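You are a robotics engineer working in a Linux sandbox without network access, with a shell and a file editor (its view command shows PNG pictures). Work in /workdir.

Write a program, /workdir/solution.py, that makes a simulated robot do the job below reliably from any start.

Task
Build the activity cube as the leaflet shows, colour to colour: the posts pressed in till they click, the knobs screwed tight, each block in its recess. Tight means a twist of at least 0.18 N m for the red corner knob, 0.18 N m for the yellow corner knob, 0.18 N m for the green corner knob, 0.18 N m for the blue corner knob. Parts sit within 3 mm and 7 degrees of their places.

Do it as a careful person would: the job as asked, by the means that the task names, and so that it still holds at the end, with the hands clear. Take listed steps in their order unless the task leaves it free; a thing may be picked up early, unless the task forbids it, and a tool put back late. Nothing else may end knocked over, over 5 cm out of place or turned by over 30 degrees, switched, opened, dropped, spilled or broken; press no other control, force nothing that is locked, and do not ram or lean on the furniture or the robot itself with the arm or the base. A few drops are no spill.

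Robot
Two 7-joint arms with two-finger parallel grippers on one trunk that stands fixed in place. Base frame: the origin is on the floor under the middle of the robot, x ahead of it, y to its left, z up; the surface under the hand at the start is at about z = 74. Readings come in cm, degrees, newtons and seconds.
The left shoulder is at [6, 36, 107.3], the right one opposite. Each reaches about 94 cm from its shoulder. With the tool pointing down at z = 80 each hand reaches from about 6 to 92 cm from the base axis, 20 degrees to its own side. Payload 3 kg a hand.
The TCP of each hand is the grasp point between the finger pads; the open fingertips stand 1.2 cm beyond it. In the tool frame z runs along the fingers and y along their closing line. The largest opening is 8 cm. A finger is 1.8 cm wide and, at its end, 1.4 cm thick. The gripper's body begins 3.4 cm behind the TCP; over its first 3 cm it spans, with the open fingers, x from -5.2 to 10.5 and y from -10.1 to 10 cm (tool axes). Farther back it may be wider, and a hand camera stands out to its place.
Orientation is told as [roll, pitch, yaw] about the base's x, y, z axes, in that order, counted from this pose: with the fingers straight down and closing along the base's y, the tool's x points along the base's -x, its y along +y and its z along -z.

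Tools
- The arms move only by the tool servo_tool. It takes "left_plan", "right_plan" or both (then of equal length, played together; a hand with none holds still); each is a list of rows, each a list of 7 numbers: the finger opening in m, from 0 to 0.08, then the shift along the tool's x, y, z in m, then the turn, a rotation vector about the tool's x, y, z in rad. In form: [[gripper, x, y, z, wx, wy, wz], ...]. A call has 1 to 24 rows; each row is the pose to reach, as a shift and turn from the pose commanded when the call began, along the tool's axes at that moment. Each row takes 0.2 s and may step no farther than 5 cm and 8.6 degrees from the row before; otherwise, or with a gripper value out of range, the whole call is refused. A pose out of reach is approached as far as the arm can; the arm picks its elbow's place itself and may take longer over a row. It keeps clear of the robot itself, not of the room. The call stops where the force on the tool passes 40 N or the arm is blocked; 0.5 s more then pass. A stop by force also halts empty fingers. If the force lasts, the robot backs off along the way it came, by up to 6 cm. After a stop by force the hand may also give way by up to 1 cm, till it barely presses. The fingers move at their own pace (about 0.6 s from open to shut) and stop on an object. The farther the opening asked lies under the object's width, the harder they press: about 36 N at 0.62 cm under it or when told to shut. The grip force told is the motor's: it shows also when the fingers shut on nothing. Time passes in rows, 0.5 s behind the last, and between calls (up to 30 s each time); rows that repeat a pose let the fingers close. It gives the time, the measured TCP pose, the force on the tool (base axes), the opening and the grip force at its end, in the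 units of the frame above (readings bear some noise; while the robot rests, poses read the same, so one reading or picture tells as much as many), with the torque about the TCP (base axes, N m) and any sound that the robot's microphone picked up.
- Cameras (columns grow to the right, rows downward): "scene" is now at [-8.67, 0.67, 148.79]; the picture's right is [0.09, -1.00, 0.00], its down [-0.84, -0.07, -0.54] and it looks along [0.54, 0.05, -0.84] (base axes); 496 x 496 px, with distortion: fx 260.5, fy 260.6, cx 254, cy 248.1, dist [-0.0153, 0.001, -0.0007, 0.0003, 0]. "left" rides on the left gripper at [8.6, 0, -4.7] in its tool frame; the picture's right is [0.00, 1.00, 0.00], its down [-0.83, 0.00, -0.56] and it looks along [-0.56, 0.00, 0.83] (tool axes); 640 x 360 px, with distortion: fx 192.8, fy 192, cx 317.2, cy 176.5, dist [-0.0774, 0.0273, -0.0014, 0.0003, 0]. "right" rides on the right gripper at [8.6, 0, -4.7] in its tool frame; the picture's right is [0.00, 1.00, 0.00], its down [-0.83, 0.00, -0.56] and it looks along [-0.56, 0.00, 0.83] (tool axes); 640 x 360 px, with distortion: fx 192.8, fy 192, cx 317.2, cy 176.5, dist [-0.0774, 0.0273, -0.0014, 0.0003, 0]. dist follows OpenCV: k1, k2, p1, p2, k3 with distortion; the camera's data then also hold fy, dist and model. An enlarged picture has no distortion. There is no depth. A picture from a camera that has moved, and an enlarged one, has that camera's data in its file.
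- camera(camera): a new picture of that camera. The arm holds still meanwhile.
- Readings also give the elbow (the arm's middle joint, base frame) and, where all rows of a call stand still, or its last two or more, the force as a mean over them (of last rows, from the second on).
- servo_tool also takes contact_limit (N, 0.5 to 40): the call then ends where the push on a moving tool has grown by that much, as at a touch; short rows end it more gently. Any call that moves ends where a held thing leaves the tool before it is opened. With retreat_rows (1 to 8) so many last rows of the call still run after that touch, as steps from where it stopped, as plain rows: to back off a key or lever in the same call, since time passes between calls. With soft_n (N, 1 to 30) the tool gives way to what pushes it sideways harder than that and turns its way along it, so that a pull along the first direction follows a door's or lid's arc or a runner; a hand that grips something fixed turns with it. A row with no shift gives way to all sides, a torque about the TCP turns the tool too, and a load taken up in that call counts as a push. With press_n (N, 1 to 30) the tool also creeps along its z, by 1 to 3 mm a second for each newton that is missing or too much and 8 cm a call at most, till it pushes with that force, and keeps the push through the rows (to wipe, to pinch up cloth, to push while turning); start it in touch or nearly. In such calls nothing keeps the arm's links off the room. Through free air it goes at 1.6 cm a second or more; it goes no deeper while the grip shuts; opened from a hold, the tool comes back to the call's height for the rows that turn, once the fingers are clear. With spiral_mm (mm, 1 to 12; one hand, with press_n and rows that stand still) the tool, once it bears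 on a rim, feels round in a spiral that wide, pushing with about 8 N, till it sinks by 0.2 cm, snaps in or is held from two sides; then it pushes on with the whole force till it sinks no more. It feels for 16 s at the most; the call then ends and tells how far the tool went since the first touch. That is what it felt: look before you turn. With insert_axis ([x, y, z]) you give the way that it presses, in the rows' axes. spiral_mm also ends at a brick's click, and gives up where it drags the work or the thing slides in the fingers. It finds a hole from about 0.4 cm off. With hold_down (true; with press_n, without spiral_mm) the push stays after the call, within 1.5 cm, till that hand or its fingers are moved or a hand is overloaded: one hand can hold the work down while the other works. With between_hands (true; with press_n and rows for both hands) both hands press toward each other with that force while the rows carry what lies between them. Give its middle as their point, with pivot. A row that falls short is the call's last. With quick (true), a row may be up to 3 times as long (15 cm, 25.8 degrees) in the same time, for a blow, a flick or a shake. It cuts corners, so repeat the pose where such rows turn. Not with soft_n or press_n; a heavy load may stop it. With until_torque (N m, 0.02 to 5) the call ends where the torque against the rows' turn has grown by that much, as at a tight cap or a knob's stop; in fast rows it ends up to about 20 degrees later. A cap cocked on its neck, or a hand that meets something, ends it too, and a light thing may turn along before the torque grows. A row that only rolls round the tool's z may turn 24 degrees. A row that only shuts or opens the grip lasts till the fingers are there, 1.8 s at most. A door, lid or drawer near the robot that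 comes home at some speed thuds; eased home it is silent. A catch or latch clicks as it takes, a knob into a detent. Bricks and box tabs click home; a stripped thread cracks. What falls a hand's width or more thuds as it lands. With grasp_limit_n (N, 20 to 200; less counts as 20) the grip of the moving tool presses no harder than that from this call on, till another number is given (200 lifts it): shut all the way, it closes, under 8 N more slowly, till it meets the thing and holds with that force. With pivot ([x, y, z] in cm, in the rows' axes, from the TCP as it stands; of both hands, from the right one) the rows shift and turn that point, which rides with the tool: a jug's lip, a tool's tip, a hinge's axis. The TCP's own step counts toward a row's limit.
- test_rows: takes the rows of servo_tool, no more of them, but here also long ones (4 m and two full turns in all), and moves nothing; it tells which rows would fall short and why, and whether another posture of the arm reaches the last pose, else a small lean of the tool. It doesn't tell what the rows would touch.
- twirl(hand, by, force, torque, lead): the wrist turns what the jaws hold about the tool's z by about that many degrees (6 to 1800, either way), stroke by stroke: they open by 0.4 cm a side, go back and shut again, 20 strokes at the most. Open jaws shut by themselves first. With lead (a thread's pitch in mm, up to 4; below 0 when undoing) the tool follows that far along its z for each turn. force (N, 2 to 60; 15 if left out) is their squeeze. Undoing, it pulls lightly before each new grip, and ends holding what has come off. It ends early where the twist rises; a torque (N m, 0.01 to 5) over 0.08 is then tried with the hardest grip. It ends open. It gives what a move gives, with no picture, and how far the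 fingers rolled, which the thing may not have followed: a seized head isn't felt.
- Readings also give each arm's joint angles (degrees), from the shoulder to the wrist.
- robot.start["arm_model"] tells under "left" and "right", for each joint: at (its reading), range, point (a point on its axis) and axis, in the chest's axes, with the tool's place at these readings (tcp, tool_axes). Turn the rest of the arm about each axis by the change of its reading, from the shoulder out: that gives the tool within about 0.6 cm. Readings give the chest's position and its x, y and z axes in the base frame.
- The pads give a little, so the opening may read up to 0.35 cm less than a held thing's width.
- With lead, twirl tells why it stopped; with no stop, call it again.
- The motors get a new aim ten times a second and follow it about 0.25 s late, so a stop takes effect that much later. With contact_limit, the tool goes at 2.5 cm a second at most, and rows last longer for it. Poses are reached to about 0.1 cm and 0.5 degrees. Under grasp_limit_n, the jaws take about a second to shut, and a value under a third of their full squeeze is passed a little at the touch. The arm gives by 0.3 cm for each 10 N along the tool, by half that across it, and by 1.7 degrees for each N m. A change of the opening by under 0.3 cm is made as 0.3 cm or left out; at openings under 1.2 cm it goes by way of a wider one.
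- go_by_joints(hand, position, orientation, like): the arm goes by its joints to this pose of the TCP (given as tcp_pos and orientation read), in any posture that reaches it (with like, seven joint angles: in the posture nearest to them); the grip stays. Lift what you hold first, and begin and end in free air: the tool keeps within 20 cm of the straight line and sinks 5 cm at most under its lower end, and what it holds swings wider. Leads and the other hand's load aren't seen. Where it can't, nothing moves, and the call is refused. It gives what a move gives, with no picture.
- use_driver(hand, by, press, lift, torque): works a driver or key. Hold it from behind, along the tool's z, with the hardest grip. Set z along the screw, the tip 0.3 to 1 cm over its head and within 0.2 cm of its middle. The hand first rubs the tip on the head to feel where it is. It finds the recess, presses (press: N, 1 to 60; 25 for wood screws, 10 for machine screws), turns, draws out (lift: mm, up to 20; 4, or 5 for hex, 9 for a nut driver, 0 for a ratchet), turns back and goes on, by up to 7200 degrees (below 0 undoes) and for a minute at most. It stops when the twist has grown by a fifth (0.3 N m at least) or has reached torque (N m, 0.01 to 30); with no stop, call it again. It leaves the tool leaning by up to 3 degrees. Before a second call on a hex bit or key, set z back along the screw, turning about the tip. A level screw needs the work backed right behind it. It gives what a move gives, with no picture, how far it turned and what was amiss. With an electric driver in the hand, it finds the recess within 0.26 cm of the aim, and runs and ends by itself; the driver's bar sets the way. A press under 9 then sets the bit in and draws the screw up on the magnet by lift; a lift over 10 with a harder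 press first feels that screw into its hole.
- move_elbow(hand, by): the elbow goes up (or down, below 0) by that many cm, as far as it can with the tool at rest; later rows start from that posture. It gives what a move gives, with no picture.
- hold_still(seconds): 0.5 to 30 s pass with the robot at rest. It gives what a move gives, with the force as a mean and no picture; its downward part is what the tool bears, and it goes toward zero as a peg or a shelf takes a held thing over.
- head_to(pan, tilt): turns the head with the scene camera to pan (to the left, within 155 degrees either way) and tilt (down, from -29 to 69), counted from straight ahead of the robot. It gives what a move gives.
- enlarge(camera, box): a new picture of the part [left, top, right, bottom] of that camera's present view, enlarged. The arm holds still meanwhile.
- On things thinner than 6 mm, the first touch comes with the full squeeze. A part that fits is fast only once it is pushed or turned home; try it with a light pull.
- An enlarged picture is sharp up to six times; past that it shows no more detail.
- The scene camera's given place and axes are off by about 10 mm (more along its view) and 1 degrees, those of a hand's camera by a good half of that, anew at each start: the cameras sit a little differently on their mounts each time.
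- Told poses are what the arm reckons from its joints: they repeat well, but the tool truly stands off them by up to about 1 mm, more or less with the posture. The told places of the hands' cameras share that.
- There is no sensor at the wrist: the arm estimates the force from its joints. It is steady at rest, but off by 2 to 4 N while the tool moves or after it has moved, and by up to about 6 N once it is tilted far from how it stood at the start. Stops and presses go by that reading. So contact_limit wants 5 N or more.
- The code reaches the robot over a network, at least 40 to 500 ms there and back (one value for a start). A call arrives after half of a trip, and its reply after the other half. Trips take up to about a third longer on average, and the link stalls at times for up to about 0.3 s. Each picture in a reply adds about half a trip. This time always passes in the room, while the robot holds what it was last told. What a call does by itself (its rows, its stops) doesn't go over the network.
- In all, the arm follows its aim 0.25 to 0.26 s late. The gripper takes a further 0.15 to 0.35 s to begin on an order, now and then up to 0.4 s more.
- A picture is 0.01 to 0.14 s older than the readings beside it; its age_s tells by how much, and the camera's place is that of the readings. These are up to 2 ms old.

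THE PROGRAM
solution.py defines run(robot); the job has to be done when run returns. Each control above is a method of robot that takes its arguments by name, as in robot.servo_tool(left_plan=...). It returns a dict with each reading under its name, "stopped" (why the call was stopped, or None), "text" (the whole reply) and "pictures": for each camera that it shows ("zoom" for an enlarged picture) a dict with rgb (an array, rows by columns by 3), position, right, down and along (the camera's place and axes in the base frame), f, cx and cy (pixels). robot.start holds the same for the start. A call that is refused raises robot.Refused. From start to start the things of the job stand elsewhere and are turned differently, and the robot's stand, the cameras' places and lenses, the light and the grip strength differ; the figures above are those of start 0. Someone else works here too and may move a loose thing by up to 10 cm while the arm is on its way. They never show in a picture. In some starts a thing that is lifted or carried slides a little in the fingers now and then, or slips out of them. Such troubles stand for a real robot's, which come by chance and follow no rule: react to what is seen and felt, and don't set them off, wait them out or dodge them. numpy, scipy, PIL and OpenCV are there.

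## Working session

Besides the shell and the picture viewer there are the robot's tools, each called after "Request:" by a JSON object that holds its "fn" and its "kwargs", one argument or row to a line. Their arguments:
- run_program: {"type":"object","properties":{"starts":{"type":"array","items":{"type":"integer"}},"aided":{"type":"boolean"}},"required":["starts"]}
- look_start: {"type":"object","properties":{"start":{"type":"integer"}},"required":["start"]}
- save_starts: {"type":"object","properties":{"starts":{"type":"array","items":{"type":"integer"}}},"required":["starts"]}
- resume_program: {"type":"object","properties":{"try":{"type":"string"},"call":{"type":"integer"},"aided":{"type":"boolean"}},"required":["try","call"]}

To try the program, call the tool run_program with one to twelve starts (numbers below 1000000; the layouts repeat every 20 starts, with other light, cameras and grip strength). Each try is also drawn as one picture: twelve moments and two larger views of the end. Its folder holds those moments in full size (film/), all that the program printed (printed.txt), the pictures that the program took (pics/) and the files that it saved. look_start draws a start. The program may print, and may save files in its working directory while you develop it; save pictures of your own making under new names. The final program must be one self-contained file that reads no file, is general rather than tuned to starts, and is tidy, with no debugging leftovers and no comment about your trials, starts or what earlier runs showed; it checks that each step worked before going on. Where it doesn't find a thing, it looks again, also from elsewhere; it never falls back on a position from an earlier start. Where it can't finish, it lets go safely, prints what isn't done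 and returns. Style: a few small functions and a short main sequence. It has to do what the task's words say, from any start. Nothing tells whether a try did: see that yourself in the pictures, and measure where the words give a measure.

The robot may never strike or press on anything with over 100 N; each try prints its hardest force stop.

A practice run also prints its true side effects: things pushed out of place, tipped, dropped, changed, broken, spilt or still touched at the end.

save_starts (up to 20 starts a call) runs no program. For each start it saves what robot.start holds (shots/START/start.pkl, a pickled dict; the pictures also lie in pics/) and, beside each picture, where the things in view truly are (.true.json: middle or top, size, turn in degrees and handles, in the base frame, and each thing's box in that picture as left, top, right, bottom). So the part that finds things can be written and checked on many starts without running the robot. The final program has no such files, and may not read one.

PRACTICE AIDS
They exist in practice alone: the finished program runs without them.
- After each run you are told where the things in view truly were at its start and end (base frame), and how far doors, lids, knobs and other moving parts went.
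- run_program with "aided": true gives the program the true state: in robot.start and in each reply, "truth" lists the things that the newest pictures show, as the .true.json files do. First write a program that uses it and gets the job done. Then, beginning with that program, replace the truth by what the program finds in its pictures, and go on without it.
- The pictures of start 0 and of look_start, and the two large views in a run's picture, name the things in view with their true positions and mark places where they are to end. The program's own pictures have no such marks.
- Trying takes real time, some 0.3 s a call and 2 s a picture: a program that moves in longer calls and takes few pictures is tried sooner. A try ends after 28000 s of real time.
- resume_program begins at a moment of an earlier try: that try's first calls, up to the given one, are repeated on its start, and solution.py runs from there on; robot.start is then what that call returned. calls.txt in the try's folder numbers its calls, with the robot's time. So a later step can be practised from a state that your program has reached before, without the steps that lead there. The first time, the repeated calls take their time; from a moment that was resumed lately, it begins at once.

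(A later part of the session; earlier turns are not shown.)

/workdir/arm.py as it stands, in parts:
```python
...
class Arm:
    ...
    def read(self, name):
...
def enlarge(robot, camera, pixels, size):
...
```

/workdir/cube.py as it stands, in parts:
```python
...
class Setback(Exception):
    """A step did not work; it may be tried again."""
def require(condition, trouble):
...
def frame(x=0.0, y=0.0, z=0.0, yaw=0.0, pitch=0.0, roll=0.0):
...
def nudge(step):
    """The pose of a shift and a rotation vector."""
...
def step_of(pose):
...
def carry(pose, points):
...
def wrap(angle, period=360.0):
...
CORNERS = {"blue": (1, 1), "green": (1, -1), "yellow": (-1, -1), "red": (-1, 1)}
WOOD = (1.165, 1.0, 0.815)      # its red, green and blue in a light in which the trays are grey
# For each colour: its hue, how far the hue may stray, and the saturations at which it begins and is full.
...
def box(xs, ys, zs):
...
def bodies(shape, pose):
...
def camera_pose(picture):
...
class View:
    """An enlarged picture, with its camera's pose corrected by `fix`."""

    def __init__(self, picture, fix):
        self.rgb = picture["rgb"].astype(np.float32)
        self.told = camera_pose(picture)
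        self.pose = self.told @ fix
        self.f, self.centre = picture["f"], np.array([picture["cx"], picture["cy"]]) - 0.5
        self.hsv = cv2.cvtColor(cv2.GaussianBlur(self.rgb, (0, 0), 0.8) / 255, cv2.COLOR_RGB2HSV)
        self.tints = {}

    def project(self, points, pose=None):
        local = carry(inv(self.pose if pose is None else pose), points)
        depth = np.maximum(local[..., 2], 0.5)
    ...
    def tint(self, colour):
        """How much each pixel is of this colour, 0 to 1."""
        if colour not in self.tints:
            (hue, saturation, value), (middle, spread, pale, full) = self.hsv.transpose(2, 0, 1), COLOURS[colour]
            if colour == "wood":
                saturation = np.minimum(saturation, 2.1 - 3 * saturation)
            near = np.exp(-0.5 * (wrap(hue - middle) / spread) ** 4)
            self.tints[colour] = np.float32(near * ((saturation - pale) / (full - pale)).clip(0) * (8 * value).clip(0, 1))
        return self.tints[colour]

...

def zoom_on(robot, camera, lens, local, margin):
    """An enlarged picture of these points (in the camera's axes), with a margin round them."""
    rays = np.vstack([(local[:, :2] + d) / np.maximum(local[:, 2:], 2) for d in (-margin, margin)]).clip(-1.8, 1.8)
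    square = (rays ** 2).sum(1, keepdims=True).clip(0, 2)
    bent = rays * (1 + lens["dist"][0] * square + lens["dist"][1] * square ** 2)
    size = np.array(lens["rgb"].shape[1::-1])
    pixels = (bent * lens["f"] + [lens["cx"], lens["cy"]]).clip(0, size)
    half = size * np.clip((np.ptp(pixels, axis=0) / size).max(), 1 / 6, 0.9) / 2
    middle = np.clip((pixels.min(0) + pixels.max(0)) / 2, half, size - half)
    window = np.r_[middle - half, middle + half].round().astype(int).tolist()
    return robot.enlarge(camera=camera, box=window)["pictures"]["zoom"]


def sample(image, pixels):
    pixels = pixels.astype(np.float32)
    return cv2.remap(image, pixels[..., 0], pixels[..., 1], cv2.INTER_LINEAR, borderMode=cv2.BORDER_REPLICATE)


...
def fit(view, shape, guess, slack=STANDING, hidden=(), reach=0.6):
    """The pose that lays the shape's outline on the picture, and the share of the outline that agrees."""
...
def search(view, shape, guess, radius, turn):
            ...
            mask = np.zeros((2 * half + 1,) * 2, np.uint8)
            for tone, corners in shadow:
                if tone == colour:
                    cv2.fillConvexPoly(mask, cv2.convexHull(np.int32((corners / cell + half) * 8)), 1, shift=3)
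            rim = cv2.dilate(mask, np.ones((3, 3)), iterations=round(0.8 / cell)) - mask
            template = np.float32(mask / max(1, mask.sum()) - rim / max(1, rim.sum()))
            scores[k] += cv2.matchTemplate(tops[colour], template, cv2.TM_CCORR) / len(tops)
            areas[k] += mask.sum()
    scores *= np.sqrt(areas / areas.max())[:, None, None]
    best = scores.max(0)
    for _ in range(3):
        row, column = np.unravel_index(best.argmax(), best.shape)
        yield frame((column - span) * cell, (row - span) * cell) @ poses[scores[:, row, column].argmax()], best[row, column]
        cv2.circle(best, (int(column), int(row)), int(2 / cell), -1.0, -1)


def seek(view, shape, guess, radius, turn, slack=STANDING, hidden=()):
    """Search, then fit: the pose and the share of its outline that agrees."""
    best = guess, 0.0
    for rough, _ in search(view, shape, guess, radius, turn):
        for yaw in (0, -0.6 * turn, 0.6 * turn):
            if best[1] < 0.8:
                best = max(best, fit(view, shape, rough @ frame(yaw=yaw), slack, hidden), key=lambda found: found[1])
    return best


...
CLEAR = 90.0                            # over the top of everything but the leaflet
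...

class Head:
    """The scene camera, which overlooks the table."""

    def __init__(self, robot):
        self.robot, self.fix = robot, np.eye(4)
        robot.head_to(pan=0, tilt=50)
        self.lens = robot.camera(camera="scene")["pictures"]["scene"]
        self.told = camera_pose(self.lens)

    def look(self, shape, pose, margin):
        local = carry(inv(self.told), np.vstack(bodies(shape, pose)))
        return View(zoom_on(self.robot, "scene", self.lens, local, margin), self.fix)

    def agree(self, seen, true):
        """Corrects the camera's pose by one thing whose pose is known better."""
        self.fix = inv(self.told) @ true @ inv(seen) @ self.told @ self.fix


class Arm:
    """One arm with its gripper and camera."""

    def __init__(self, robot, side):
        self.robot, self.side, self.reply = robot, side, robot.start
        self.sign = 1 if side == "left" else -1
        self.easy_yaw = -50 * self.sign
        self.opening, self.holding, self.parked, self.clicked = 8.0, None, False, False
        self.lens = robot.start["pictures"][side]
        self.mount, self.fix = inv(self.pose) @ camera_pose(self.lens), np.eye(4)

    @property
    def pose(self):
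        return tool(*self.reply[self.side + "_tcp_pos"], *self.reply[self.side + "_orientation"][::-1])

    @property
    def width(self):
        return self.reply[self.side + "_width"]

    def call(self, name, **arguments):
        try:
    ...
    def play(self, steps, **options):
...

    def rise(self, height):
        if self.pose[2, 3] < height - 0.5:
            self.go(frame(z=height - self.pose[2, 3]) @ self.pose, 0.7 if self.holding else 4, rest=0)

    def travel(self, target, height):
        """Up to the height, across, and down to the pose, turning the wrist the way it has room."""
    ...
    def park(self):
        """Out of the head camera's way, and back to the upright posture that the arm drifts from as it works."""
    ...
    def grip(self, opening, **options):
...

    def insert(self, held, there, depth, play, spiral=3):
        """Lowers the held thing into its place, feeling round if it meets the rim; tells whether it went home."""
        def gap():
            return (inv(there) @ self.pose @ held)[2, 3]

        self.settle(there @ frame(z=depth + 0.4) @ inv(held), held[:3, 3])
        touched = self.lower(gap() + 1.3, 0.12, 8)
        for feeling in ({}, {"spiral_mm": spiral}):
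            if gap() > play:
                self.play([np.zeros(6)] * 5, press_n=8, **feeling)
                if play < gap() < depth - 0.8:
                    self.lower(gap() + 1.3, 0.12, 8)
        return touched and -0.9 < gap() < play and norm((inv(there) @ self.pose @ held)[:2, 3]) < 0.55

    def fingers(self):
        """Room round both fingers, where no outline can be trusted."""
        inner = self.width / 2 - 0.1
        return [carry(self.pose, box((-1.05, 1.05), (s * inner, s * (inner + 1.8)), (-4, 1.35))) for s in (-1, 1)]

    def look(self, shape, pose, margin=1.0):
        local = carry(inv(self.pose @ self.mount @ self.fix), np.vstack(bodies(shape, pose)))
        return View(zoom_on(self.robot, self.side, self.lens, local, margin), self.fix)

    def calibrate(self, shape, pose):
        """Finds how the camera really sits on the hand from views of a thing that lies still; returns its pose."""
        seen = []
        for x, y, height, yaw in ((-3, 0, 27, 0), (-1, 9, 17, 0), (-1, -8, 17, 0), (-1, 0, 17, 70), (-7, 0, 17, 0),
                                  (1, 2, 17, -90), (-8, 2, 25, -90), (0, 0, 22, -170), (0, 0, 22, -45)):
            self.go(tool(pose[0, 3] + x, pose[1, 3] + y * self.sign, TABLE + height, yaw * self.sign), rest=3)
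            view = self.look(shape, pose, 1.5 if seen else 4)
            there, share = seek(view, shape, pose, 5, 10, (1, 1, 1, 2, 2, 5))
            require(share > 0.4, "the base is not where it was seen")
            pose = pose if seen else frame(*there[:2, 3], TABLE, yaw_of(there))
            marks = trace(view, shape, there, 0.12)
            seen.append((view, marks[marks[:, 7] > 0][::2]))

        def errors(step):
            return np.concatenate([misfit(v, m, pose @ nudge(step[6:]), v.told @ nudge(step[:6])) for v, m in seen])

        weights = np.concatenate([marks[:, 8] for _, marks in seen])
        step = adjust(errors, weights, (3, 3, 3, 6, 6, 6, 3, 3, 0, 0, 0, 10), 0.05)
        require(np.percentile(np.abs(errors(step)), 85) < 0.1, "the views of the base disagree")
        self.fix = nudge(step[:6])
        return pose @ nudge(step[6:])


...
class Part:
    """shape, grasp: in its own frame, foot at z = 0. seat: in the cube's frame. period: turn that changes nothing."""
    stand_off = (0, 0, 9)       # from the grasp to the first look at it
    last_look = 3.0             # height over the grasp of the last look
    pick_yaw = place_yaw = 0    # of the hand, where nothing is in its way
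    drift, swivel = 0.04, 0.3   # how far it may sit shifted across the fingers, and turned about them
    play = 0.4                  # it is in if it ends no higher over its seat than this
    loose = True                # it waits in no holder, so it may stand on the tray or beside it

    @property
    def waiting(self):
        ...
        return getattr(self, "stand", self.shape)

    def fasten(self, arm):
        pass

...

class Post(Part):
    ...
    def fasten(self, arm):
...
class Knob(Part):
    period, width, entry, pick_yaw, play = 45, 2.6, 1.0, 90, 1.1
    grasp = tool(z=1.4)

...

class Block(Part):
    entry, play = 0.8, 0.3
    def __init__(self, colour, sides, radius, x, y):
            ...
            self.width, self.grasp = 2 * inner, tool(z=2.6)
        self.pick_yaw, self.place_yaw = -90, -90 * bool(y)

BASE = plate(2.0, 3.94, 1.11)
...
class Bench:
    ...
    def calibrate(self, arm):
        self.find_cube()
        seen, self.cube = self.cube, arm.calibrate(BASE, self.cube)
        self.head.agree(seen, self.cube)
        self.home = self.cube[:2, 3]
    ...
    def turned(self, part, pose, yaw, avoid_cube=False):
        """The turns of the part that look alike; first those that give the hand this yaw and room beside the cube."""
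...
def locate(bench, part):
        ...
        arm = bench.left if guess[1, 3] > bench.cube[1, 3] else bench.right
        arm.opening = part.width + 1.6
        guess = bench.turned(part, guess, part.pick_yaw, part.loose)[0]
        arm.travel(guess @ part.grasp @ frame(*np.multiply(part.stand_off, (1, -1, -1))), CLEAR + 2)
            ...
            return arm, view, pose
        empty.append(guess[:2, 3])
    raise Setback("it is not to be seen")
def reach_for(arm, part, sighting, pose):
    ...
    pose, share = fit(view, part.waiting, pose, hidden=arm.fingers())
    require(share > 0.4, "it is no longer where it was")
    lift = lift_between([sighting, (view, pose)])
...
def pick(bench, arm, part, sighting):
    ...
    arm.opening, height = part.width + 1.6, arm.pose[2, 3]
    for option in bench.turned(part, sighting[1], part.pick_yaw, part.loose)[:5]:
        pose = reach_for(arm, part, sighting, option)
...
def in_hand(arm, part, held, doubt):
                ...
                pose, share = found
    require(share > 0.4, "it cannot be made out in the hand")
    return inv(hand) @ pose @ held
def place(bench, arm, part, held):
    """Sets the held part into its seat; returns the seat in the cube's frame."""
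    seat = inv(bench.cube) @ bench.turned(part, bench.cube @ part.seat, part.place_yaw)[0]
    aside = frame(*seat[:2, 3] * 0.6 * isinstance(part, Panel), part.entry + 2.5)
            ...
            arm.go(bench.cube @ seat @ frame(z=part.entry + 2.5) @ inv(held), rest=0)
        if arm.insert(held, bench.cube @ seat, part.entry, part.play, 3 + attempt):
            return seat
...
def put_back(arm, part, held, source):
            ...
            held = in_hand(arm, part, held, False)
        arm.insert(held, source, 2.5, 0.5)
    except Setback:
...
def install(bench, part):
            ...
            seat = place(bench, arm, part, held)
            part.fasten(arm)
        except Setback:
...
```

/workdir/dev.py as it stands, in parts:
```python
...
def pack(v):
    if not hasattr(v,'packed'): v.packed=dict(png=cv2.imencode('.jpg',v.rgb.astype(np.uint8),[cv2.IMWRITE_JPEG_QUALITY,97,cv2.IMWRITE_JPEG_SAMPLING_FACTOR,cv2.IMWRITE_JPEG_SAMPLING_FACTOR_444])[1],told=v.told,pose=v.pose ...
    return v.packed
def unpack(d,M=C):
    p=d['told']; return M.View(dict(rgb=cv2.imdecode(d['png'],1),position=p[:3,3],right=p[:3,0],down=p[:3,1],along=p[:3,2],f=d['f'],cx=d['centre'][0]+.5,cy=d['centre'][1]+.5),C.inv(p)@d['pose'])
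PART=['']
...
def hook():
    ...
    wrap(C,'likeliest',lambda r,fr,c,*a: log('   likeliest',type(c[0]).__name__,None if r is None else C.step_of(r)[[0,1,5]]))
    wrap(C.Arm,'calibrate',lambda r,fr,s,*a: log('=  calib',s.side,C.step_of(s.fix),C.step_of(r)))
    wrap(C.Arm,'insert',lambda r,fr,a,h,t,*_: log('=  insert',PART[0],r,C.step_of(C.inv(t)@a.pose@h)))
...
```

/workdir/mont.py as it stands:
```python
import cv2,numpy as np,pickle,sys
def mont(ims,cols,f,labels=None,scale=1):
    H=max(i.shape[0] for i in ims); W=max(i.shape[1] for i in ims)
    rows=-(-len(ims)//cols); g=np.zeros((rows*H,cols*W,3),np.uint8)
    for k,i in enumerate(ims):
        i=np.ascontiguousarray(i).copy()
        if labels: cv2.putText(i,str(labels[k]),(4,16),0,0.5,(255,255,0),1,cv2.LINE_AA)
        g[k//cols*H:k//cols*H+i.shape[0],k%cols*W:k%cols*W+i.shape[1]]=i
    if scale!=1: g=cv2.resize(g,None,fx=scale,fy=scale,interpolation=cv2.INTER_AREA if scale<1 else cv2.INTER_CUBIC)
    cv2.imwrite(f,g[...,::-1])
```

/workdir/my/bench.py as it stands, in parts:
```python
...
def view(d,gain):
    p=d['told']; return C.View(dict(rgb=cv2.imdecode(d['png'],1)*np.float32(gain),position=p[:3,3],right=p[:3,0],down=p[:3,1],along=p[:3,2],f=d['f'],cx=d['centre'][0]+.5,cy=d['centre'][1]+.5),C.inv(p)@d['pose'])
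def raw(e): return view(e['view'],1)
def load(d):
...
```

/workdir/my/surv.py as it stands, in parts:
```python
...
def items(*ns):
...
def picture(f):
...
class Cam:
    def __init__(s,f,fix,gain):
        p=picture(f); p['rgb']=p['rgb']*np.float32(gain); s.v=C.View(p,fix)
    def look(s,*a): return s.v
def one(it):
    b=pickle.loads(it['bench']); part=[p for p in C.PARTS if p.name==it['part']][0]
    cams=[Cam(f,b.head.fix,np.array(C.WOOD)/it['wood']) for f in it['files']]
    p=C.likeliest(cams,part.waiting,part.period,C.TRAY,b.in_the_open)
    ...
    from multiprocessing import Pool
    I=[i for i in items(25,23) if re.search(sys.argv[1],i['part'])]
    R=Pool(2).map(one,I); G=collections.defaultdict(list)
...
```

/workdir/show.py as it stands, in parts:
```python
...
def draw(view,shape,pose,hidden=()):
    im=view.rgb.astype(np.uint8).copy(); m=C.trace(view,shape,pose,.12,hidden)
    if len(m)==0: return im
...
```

View /workdir/runs/025_start35/film.png

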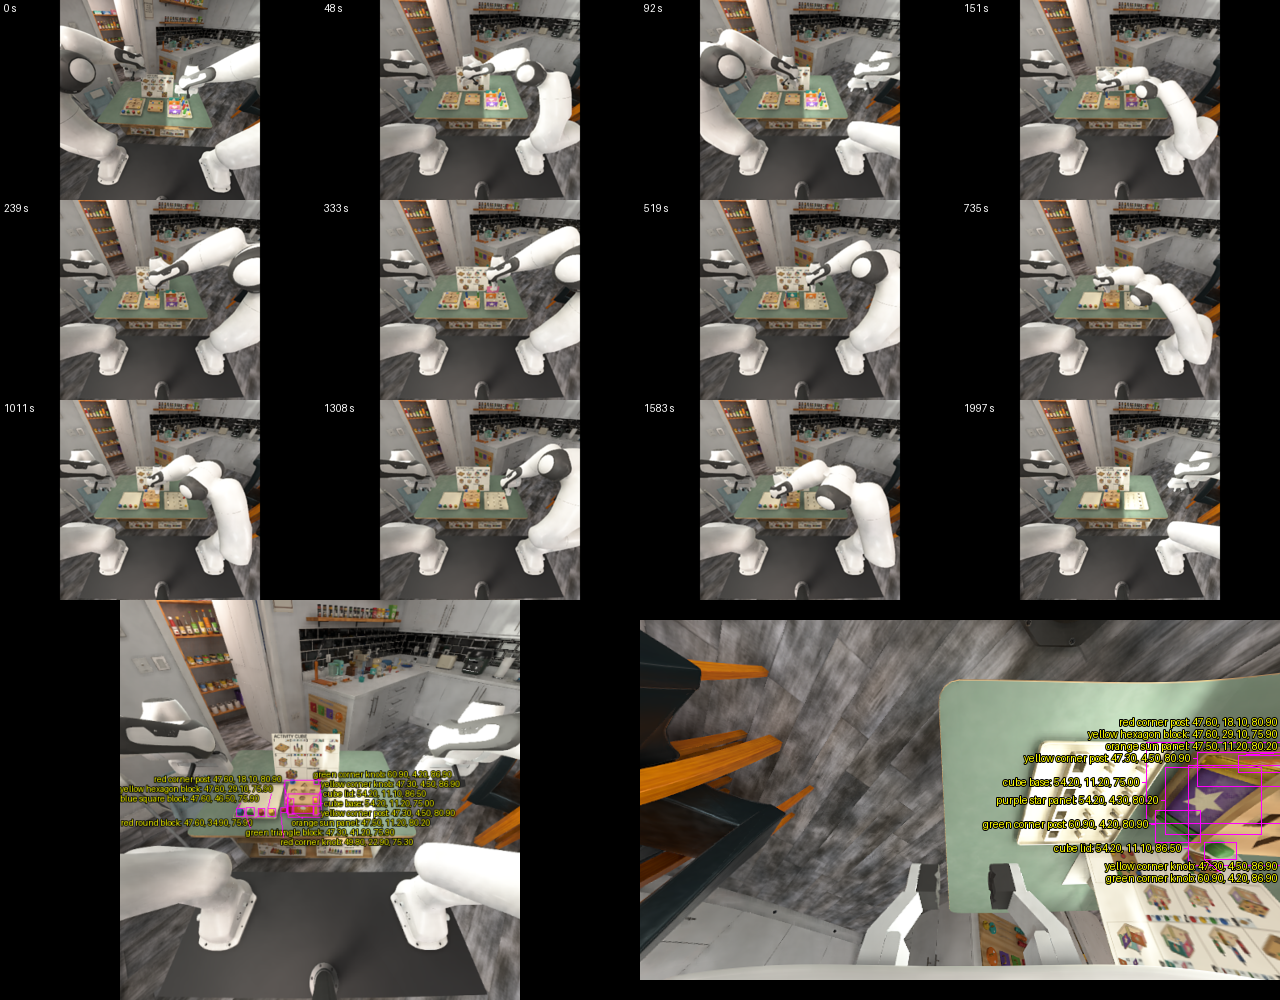

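```bash
cd /workdir && grep -B4 -A2 "slipped out" runs/025_start30/log.txt runs/025_start34/log.txt | cut -d/ -f3- | cut -c8-190
```

```text
-  93   r servo  [64.58, -31.74, 86.01] [0.0, 0.1, -0.3] F [-0.2, 0.0, -2.6] w 3.76  
-  95 . r servo {'contact_limit': 10} [64.61, -31.75, 83.57] [0.0, 0.1, 0.2] F [-1.0, 0.1, -0.9] w 3.76  
-  97   r servo  [64.59, -31.76, 83.47] [0.0, 0.1, 0.2] F [-1.0, 0.6, -1.2] w 2.2  
- 102   r servo  [64.45, -31.66, 99.15] [0.1, 0.1, 0.2] F [0.2, 0.4, -2.6] w 0.65  
: 102 !! Setback: it slipped out of the fingers
- 104 ! r servo  [64.45, -31.65, 99.12] [0.1, -0.4, 0.2] F [0.2, 0.4, -1.9] w 2.05  ['heard: thud']
- 104 =  blue post call 71

- 146   r servo  [48.64, -28.2, 85.95] [0.2, 0.2, -0.3] F [0.8, -0.9, 0.4] w 3.89  
- 149 . r servo {'contact_limit': 10} [48.53, -28.33, 83.48] [-0.3, 0.2, 0.2] F [-0.2, -1.9, 1.7] w 3.89  
- 151   r servo  [48.53, -28.33, 83.48] [-0.3, 0.2, 0.2] F [0.0, -1.8, 1.6] w 2.2  
- 152 ! r servo  [48.54, -28.33, 87.63] [-0.3, 0.2, 0.2] F [0.1, -1.7, -1.5] w 0.64 stopped in row 7 (right hand): the held thing left the tool 
: 152 !! Setback: it slipped out of the fingers
- 154   r servo  [48.57, -28.32, 87.62] [-0.3, 0.3, 0.2] F [0.1, -1.3, -1.0] w 2.05  
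- 154 =  green post call 100
```

```bash
cd /workdir && python - <<'P'
s=open('cube.py').read()
def rep(a,b):
    global s
    assert s.count(a)==1,(s.count(a),a)
    s=s.replace(a,b)
def between(a,b,new):
    global s
    i=s.index(a); j=s.index(b,i); s=s[:i]+new+s[j:]
# views
rep('''    """An enlarged picture, with its camera's pose corrected by `fix`."""

    def __init__(self, picture, fix):
        self.rgb = picture["rgb"].astype(np.float32)
''','''    """An enlarged picture, with its camera's pose corrected by `fix` and its colours by `gain`."""

    def __init__(self, picture, fix, gain=1):
        self.rgb = np.float32(picture["rgb"] * gain)
        self.glare = np.clip((np.float32(picture["rgb"].max(2)) - 235) / 20, 0, 1)
''')
rep("wrap(hue - middle) / spread) ** 4)","wrap(hue - middle) / (spread + 8 * self.glare)) ** 4)")
between('def zoom_on(','def sample(','')
rep("    scores *= np.sqrt(areas / areas.max())[:, None, None]\n","    scores *= (areas / areas.max())[:, None, None] ** 0.75\n")
rep('''        for yaw in (0, -0.6 * turn, 0.6 * turn):
            if best[1] < 0.8:
                best = max(best, fit(view, shape, rough @ frame(yaw=yaw), slack, hidden), key=lambda found: found[1])
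''','''        for yaw, reach in ((0, 0.6), (0, 1.4), (-0.6 * turn, 0.6), (0.6 * turn, 0.6)):
            if best[1] < 0.8:
                best = max(best, fit(view, shape, rough @ frame(yaw=yaw), slack, hidden, reach), key=lambda f: f[1])
''')
between('class Head:','    def agree(','''class Eye:
    """What carries a camera. `told` is where the robot says that the camera is."""

    def __init__(self, robot, camera, lens):
        self.robot, self.camera, self.lens = robot, camera, lens
        self.fix, self.gain = np.eye(4), np.array([1, 1, 1.12])

    def look(self, shape, pose, margin=1.0):
        """An enlarged picture of the shape, with a margin round it."""
        local, lens = carry(inv(self.told @ self.fix), np.vstack(bodies(shape, pose))), self.lens
        rays = np.vstack([(local[:, :2] + d) / np.maximum(local[:, 2:], 2) for d in (-margin, margin)]).clip(-1.8, 1.8)
        square = (rays ** 2).sum(1, keepdims=True).clip(0, 2)
        bent = rays * (1 + lens["dist"][0] * square + lens["dist"][1] * square ** 2)
        size = np.array(lens["rgb"].shape[1::-1])
        pixels = (bent * lens["f"] + [lens["cx"], lens["cy"]]).clip(0, size)
        half = size * np.clip((np.ptp(pixels, axis=0) / size).max(), 1 / 6, 0.9) / 2
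        middle = np.clip((pixels.min(0) + pixels.max(0)) / 2, half, size - half)
        window = np.r_[middle - half, middle + half].round().astype(int).tolist()
        return View(self.robot.enlarge(camera=self.camera, box=window)["pictures"]["zoom"], self.fix, self.gain)

    def balance(self, view, base):
        """Sets the colours right by the bare wood of the base."""
        spots = view.project(carry(base, box(range(-2, 3), (-6, -2, 0, 2, 6), (2,))))[0]
        wood = np.median(sample(view.rgb, spots[None])[0], axis=0) / self.gain + 1
        self.gain = np.clip(WOOD * wood[1] / wood, (0.88, 1, 1.03), (1.07, 1, 1.25))


class Head(Eye):
    """The scene camera, which overlooks the table."""

    def __init__(self, robot):
        robot.head_to(pan=0, tilt=50)
        super().__init__(robot, "scene", robot.camera(camera="scene")["pictures"]["scene"])
        self.told = camera_pose(self.lens)

''')
rep("WOOD = (1.165, 1.0, 0.815)      #","WOOD = np.array([1.165, 1, 0.815])      #")
between('class Arm:','    @property\n    def pose','''class Arm(Eye):
    """One arm with its gripper and camera."""

    def __init__(self, robot, side):
        super().__init__(robot, side, robot.start["pictures"][side])
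        self.side, self.sign, self.reply = side, 1 if side == "left" else -1, robot.start
        self.easy_yaw, self.mount = -50 * self.sign, inv(self.pose) @ camera_pose(self.lens)
        self.opening, self.holding, self.parked, self.clicked = 8.0, None, False, False

    @property
    def told(self):
        return self.pose @ self.mount

''')
between('    def look(self, shape, pose, margin=1.0):\n        local = carry(inv(self.pose','    def calibrate(','')
rep("        self.fix = nudge(step[:6])\n","        self.fix = nudge(step[:6])\n        self.balance(view, there)\n")
rep('''        seen, self.cube = self.cube, arm.calibrate(BASE, self.cube)
''','''        self.head.balance(self.head.look(BASE, self.cube, 2), self.cube)
        seen, self.cube = self.cube, arm.calibrate(BASE, self.cube)
''')
rep("0.7 if self.holding else 4","1.5 if self.holding else 4")
# insertion
rep("    def insert(self, held, there, depth, play, spiral=3):","    def insert(self, held, there, depth, play, spiral=0):")
rep('''        for feeling in ({}, {"spiral_mm": spiral}):''','''        for feeling in [{}] + [{"spiral_mm": spiral}] * bool(spiral):''')
rep("    loose = True                #","    spiral = 3                  # mm to feel round for its seat\n    loose = True                #")
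rep("part.play, 3 + attempt)","part.play, part.spiral and part.spiral + attempt)")
rep("arm.insert(held, source, 2.5, 0.5)","arm.insert(held, source, 2.5, 0.5, 0 if part.loose else 3)")
rep("    def fasten(self, arm):\n        pass","    def fasten(self, arm, there):\n        pass")
rep("    def fasten(self, arm):\n        for _ in range(2):","    def fasten(self, arm, there):\n        for _ in range(2):")
rep("part.fasten(arm)","part.fasten(arm, bench.cube @ seat)")
rep('''    period, width, entry, pick_yaw, play = 45, 2.6, 1.0, 90, 1.1
''','''    period, width, entry, play, spiral = 45, 2.6, 1.0, 0.95, 0
    pick_yaw = place_yaw = 90
''')
between('    def fasten(self, arm):\n        """It runs down','class Block','''    def fasten(self, arm, there):
        """Starts it under a light push, and turns it down its six turns till a second try finds it tight too.

        One that binds much sooner sits askew and is begun again."""
        arm.play([step_of(frame(yaw=max(0, turn))) for turn in range(-30, 140, 10)], press_n=7)
        rolled, tight = 130, False
        for call in range(12):
            was_tight, (tight, turned) = tight, arm.twirl(1800, 1.25, torque=0.25 if tight or call > 5 else 0.3)
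            rolled += turned
            if tight and rolled < 1500:
                rolled, tight = max(0, rolled - arm.twirl(-rolled, -1.25)[1]), False
            elif tight and was_tight and turned < 40:
                return
            arm.rise((there @ self.grasp)[2, 3] + 0.4, 0.05)
        raise Setback("it did not get tight")


''')
rep('''    def rise(self, height):
        if self.pose[2, 3] < height - 0.5:''','''    def rise(self, height, slack=0.5):
        if self.pose[2, 3] < height - slack:''')
rep('''    def fingers(self):''','''    def twirl(self, by, lead, **options):
        """Turns what stands between the fingers; tells whether the twist stopped it, and how far it went."""
        width, self.holding = self.holding or self.opening - 1.5, None
        stopped = self.call("twirl", hand=self.side, by=by, lead=lead, **options)
        require(self.width > width - 0.5, "it fell off its thread")
        self.opening = width + 1.5
        return "twist" in stopped, abs(self.reply["fingers rolled"])

    def fingers(self):''')
# yaws are those of the right hand
rep("    pick_yaw = place_yaw = 0    # of the hand, where nothing is in its way","    pick_yaw = place_yaw = 0    # of the right hand, where nothing is in its way; the left one mirrors them")
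rep("self.pick_yaw, self.place_yaw = -90, -90 * bool(y)","self.pick_yaw, self.place_yaw = 90, 90 * bool(y)")
rep("bench.turned(part, sighting[1], part.pick_yaw, part.loose)","bench.turned(part, sighting[1], -arm.sign * part.pick_yaw, part.loose)")
rep("bench.cube @ part.seat, part.place_yaw)","bench.cube @ part.seat, -arm.sign * part.place_yaw)")
between("        arm.opening = part.width + 1.6\n        guess =","        empty.append",'''        arm.opening, pose = part.width + 1.6, guess
        for enough in (0.65, 0.5):
            pose = bench.turned(part, pose, -arm.sign * part.pick_yaw, part.loose)[0]
            arm.travel(pose @ part.grasp @ frame(*np.multiply(part.stand_off, (1, -1, -1))), CLEAR + 2)
            view = arm.look(part.waiting, pose, 4)
            pose, share = seek(view, part.waiting, pose, 4, min(part.period / 2, 60), hidden=arm.fingers())
            if share > enough:
                return arm, view, pose
            if share < 0.25:
                break
''')
rep('''    require(share > 0.4, "it is no longer where it was")''','''    if share < 0.55:
        pose, share = max((pose, share), seek(view, part.waiting, pose, 2, 15, hidden=arm.fingers()), key=lambda f: f[1])
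    require(share > 0.33, "it is no longer where it was")''')
rep('require(share > 0.4, "it cannot be made out in the hand")','require(share > 0.3, "it cannot be made out in the hand")')
open('cube.py','w').write(s)
# helpers
t=open('my/bench.py').read()
t=t.replace("rgb=cv2.imdecode(d['png'],1)*np.float32(gain),","rgb=cv2.imdecode(d['png'],1),").replace("C.inv(p)@d['pose'])\ndef raw","C.inv(p)@d['pose'],gain*d.get('gain',1))\ndef raw")
open('my/bench.py','w').write(t)
t=open('my/surv.py').read()
t=t.replace("p=picture(f); p['rgb']=p['rgb']*np.float32(gain); s.v=C.View(p,fix)","s.v=C.View(picture(f),fix,gain)").replace("np.array(C.WOOD)/it['wood'])","b.head.gain if it['wood'] is None else C.WOOD/it['wood'])").replace("items(25,23)","items(*(sys.argv[2:] or (25,23)))")
open('my/surv.py','w').write(t)
t=open('dev.py').read()
t=t.replace("v.rgb.astype(np.uint8),[","v.raw,[").replace("f=v.f,centre=v.centre)","f=v.f,centre=v.centre,gain=v.gain)").replace("C.inv(p)@d['pose'])","C.inv(p)@d['pose'],d.get('gain',1))")
t=t.replace("PACK={}\n","_vinit=C.View.__init__\ndef vinit(s,p,fix,gain=1): _vinit(s,p,fix,gain); s.raw,s.gain=np.uint8(p['rgb']),gain\nC.View.__init__=vinit\n")
t=t.replace("C.step_of(s.fix),C.step_of(r)))","C.step_of(s.fix),C.step_of(r),s.gain))")
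open('dev.py','w').write(t)
t=open('show.py').read().replace("view.rgb.astype(np.uint8).copy()","view.rgb.clip(0,255).astype(np.uint8).copy()"); open('show.py','w').write(t)
P
python my/surv.py panel; python my/bench.py "(1.165,1,.815)" 25 | cut -c1-130 | grep -E "panel [ailr]|knob (loc|rea|in_)|lid (loc|in)|track"
```

```text
pink panel 13 0.7/3/25_39 0.7/2/25_31 0.6/0/25_35 | T/F 25_30:0.22/0.1 23_23:0.24/0.1 25_31:0.19/0.04 25_36:0.25/0.1
teal panel 13 0.8/1/25_38 0.8/0/25_31 0.6/0/25_39 | T/F 25_32:0.27/0.17 25_31:0.28/0.18 25_39:0.22/0.1 23_21:0.25/0.12
purple panel 13 0.9/0/25_31 0.6/1/25_35 0.6/0/23_20 | T/F 25_30:0.31/0.13 25_33:0.31/0.13 25_36:0.32/0.13 25_31:0.34/0.14
orange panel 13 0.7/0/25_31 0.6/0/25_35 0.5/3/23_20 | T/F 25_31:0.17/0.03 23_21:0.34/0.13 23_23:0.37/0.14 25_30:0.35/0.12
block track 20 [0.9  0.93 0.95] dev [0. 0.] 0.88:25_32:220 0.89:25_34:216 0.9:25_37:220 0.92:25_39:168
knob in_hand 40 [0.62 0.7  0.77] dev [0.01 0.03] 0.5:25_39:145 0.58:25_37:169 0.58:25_37:177 0.61:25_32:177
knob locate 43 [0.74 0.88 0.93] dev [0.   0.01] 0.68:25_37:136 0.7:25_37:158 0.71:25_37:149 0.72:25_34:138
knob reach_for 42 [0.76 0.9  0.94] dev [0.   0.01] 0.41:25_37:145 0.45:25_37:167 0.51:25_37:156 0.71:25_37:129
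knob track 20 [0.87 0.91 0.94] dev [0. 0.] 0.85:25_32:176 0.86:25_38:124 0.87:25_39:144 0.9:25_32:168
lid in_hand 10 [0.9  0.9  0.91] dev [0. 0.] 0.88:25_32:119 0.9:25_30:104 0.9:25_31:282 0.9:25_35:112
lid locate 10 [0.97 0.97 0.98] dev [0. 0.] 0.96:25_39:122 0.97:25_32:115 0.97:25_34:119 0.98:25_33:104
lid track 10 [0.97 0.97 0.98] dev [0.   0.01] 0.96:25_32:108 0.97:25_30:100 0.97:25_35:108 0.97:25_37:108
panel astray 40 [0.82 0.93 0.95] dev [0.02 0.06] 0.74:25_38:84 0.77:25_34:96 0.82:25_32:88 0.82:25_33:89
panel in_hand 40 [0.74 0.81 0.94] dev [0.   0.12] 0.4:25_32:97 0.68:25_34:110 0.72:25_35:71 0.73:25_36:83
panel likeliest 39 [0.55 0.64 0.71] dev [0.   0.03] 0.46:25_36:50 0.48:25_32:41 0.5:25_32:63 0.54:25_36:35
panel locate 41 [0.76 0.79 0.84] dev [0.   0.01] 0.3:25_34:102 0.32:25_38:65 0.71:25_31:145 0.76:25_32:45
panel reach_for 40 [0.74 0.77 0.81] dev [0.01 0.03] 0.59:25_32:95 0.63:25_34:108 0.73:25_35:49 0.73:25_38:50
panel track 16 [0.94 0.97 0.98] dev [0. 0.] 0.93:25_33:64 0.94:25_32:96 0.95:25_35:100 0.96:25_39:112
post track 12 [0.93 0.95 0.99] dev [0. 0.] 0.92:25_32:36 0.93:25_31:28 0.94:25_30:36 0.95:25_39:32
```

```bash
cd /workdir && cat > exp.py <<'P'
import sys; sys.path.insert(0,'/workdir')
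import numpy as np, cube as C, dev, pickle
def main(robot):
    st=[s for s in pickle.load(open('/workdir/runs/025_start35/states.pkl','rb')) if s['part']=='red knob'][0]
    b=pickle.loads(st['bench'])
    for o,n in zip((b.left,b.right,b.head),('left','right','scene')): o.robot=robot; o.camera=n; o.gain=np.array([.95,1,1.15])
    a=b.right; a.reply=robot.start; a.opening,a.holding,a.parked=0,2.6,False
    def say(t):
        T=robot.camera(camera='right')['truth']+robot.camera(camera='scene')['truth']
        d={x['name']:x for x in T if 'knob' in x['name'] or 'base' in x['name']}
        print(t,round(a.pose[2,3],2),{k.split()[0]:(v.get('turn',v.get('turned')),v['middle'][2]) for k,v in d.items()})
    try: say('start')
    except Exception as e: print(repr(e),str(robot.camera(camera='scene').get('truth'))[:600]); return
    tw=C.Arm.twirl
    def twirl(s,*x,**k):
        r=tw(s,*x,**k); say(f'{k} {r}'); return r
    C.Arm.twirl=twirl
    part=C.Knob('red'); seat=C.place(b,a,part,C.inv(part.grasp)); say('placed')
    part.fasten(a,b.cube@seat); a.grip(4)
    for c in ('green','yellow'):
        g=C.Knob(c); a.opening=4.1; a.travel(b.cube@g.seat@C.frame(z=.4)@g.grasp,92)
        for t in (.15,.2,.25): a.twirl(90,1.25,torque=t)
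    a.park()
def run(robot): dev.run(robot,main)
P
cp exp.py solution.py; python -c "
import json;print(str(json.load(open('shots/0/pics/000_scene.true.json')))[:500])" 2>/dev/null || ls shots/0 shots/0/pics
```

```text
{'time_s': 0.0, 'things': [{'name': 'cube base', 'centre': [44.6, 6.8, 75.0], 'size': [17.6, 17.6, 2.0], 'yaw': -90.0, 'tilt': 0, 'foot_top_z': [74.0, 76.0], 'box': [221, 210, 278, 257]}, {'name': 'orange sun panel', 'centre': [46.9, -17.8, 78.6], 'size': [12.2, 0.6, 8.4], 'yaw': -90.0, 'tilt': 0, 'foot_top_z': [74.4, 82.8], 'box': [306, 215, 349, 233]}, {'name': 'purple star panel', 'centre': [34.5, -17.8, 78.6], 'size': [12.2, 0.6, 8.4], 'yaw': -90.0, 'tilt': 0, 'foot_top_z': [74.4, 82.8], 'bo
```

```bash
cd /workdir && sed -i "s/(v.get('turn',v.get('turned')),v\['middle'\]\[2\])/(v['yaw'],v['centre'][2])/; s/T=robot.camera(camera='right')\['truth'\]+robot.camera(camera='scene')\['truth'\]/T=sum([(lambda t: t['things'] if isinstance(t,dict) and 'things' in t else sum([u['things'] if isinstance(u,dict) else u for u in t.values()],[]) if isinstance(t,dict) else t)(robot.camera(camera=c)['truth']) for c in ('right','scene')],[])/" exp.py && cp exp.py solution.py && grep -n "truth" t1.py t2.py lib0.py cal1.py arm.py | head -5
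```

```text
t2.py:11:    c=[t for t in L[0][1]['truth'] if t['name']=='cube base'][0]['centre']
cal1.py:42:    c=[t for t in L[0][1]['truth'] if t['name']=='cube base'][0]['centre']
```

Request:
{"fn": "resume_program", "kwargs": {
  "try": "025_start35",
  "call": 441,
  "aided": true
}}

```text
start 35: the program ran to its end; ended at 1728 s after 63 calls; force stops 0; side effects: none; picture: runs/027_start35/film.png
truly, at the start (base frame, cm): cube base middle [59.0, 11.3, 75.0], turned -90.0 degrees; orange sun panel middle [61.0, -10.7, 78.6], turned -90.0 degrees; purple star panel middle [48.6, -10.7, 78.6], turned -90.0 degrees; teal raindrop panel middle [67.2, -10.7, 78.6], turned -90.0 degrees; pink heart panel middle [54.8, -10.7, 78.6], turned -90.0 degrees; cube lid middle [61.5, 37.8, 76.4], turned -90.0 degrees; red round block middle [47.6, 34.9, 75.9], turned -90.0 degrees; blue square block middle [47.6, 46.5, 75.9], turned -90.0 degrees; green triangle block middle [47.3, 41.2, 75.9], turned -60.0 degrees; yellow hexagon block middle [47.6, 29.1, 75.9], turned -90.0 degrees; red corner post middle [54.8, -21.2, 80.4], turned -90.0 degrees; red corner knob middle [61.0, -27.0, 75.4], turned -135.0 degrees; yellow corner post middle [67.2, -21.2, 80.4], turned -90.0 degrees; yellow corner knob middle [48.6, -27.0, 75.4], turned -135.0 degrees; green corner post middle [48.6, -21.2, 80.4], turned -90.0 degrees; green corner knob middle [67.2, -27.0, 75.4], turned -135.0 degrees
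truly, at the end (base frame, cm): cube base middle [54.5, 10.9, 75.0], turned -92.0 degrees; orange sun panel middle [47.7, 11.3, 80.2], turned -92.0 degrees; purple star panel middle [54.3, 4.1, 80.2], turned 178.0 degrees; pink heart panel middle [54.7, 17.8, 80.2], turned 178.0 degrees; cube lid middle [54.6, 11.0, 86.5], turned -92.0 degrees; red round block middle [47.6, 34.9, 75.9], turned -90.0 degrees; blue square block middle [47.6, 46.5, 75.9], turned -90.0 degrees; green triangle block middle [47.3, 41.2, 75.9], turned -60.0 degrees; yellow hexagon block middle [47.6, 29.1, 75.9], turned -90.0 degrees; red corner post middle [47.9, 18.0, 80.9], turned -92.0 degrees; red corner knob middle [47.9, 18.0, 86.9], turned -122.0 degrees; yellow corner post middle [47.4, 4.4, 80.9], turned -93.0 degrees; yellow corner knob middle [47.4, 4.4, 86.9], turned 40.0 degrees; green corner post middle [61.0, 3.9, 80.9], turned -92.0 degrees; green corner knob middle [61.0, 3.9, 86.9], turned 121.0 degrees; blue corner post middle [61.5, 17.5, 80.9], turned -92.0 degrees
start 88.27 {'cube': (-91.0, 75.0), 'red': (160.0, 87.9), 'yellow': (41.0, 86.9), 'green': (122.0, 86.9), 'blue': (119.0, 86.9)}
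placed 88.03 {'cube': (-91.0, 75.0), 'red': (-110.0, 87.7), 'yellow': (41.0, 86.9), 'green': (122.0, 86.9), 'blue': (119.0, 86.9)}
{'torque': 0.3} (False, 930.0) 87.63 {'cube': (-91.0, 75.0), 'red': (-87.0, 87.3), 'yellow': (41.0, 86.9), 'green': (122.0, 86.9), 'blue': (119.0, 86.9)}
{'torque': 0.3} (False, 900.0) 87.47 {'cube': (-91.0, 75.0), 'red': (92.0, 87.0), 'yellow': (41.0, 86.9), 'green': (122.0, 86.9), 'blue': (119.0, 86.9)}
{'torque': 0.3} (True, 242.0) 87.6 {'cube': (-91.0, 75.0), 'red': (-119.0, 86.9), 'yellow': (41.0, 86.9), 'green': (123.0, 86.9), 'blue': (119.0, 86.9)}
{'torque': 0.25} (True, 320.0) 87.6 {'cube': (-92.0, 75.0), 'red': (-120.0, 86.9), 'yellow': (40.0, 86.9), 'green': (122.0, 86.9), 'blue': (118.0, 86.9)}
{'torque': 0.25} (True, 241.0) 87.65 {'cube': (-92.0, 75.0), 'red': (-120.0, 86.9), 'yellow': (41.0, 86.9), 'green': (122.0, 86.9), 'blue': (118.0, 86.9)}
{'torque': 0.25} (True, 2.0) 87.73 {'cube': (-92.0, 75.0), 'red': (-122.0, 86.9), 'yellow': (40.0, 86.9), 'green': (122.0, 86.9), 'blue': (118.0, 86.9)}
{'torque': 0.15} (True, 30.0) 87.74 {'cube': (-94.0, 75.0), 'red': (-124.0, 86.9), 'yellow': (38.0, 86.9), 'green': (119.0, 86.9), 'blue': (116.0, 86.9)}
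{'torque': 0.2} (True, 2.0) 87.71 {'cube': (-93.0, 75.0), 'red': (-123.0, 86.9), 'yellow': (39.0, 86.9), 'green': (120.0, 86.9), 'blue': (117.0, 86.9)}
{'torque': 0.25} (False, 90.0) 87.73 {'cube': (-93.0, 75.0), 'red': (-123.0, 86.9), 'yellow': (39.0, 86.9), 'green': (120.0, 86.9), 'blue': (117.0, 86.9)}
{'torque': 0.15} (True, 22.0) 87.74 {'cube': (-92.0, 75.0), 'red': (-123.0, 86.9), 'yellow': (40.0, 86.9), 'green': (121.0, 86.9), 'blue': (118.0, 86.9)}
{'torque': 0.2} (True, 2.0) 87.73 {'cube': (-92.0, 75.0), 'red': (-123.0, 86.9), 'yellow': (40.0, 86.9), 'green': (121.0, 86.9), 'blue': (118.0, 86.9)}
{'torque': 0.25} (False, 90.0) 87.82 {'cube': (-92.0, 75.0), 'red': (-122.0, 86.9), 'yellow': (40.0, 86.9), 'green': (121.0, 86.9), 'blue': (118.0, 86.9)}
cpu 1
```

```bash
cd /workdir && python - <<'P'
s=open('cube.py').read()
i=s.index("        rolled, tight = 130, False\n"); j=s.index('        raise Setback("it did not get tight")')
s=s[:i]+'''        rolled = 130
        for _ in range(12):
            tight, turned = arm.twirl(1800, 1.25, torque=0.3 if rolled < 2600 else 0.25 if rolled < 4200 else 0.21)
            rolled += turned
            arm.rise((there @ self.grasp)[2, 3] + 0.4, 0.05)
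            if tight and rolled < 1500:
                rolled = max(0, rolled - arm.twirl(-rolled, -1.25)[1])
            elif tight and arm.twirl(30, 1.25, torque=0.2)[0]:
                return
'''+s[j:]
open('cube.py','w').write(s)
P
cat > solution.py <<'E'
import sys; sys.path.insert(0,'/workdir')
from dev import run
E
python -c "import dev"; cp cube.py my/cube_v4.py
```

```text
(no output)
```

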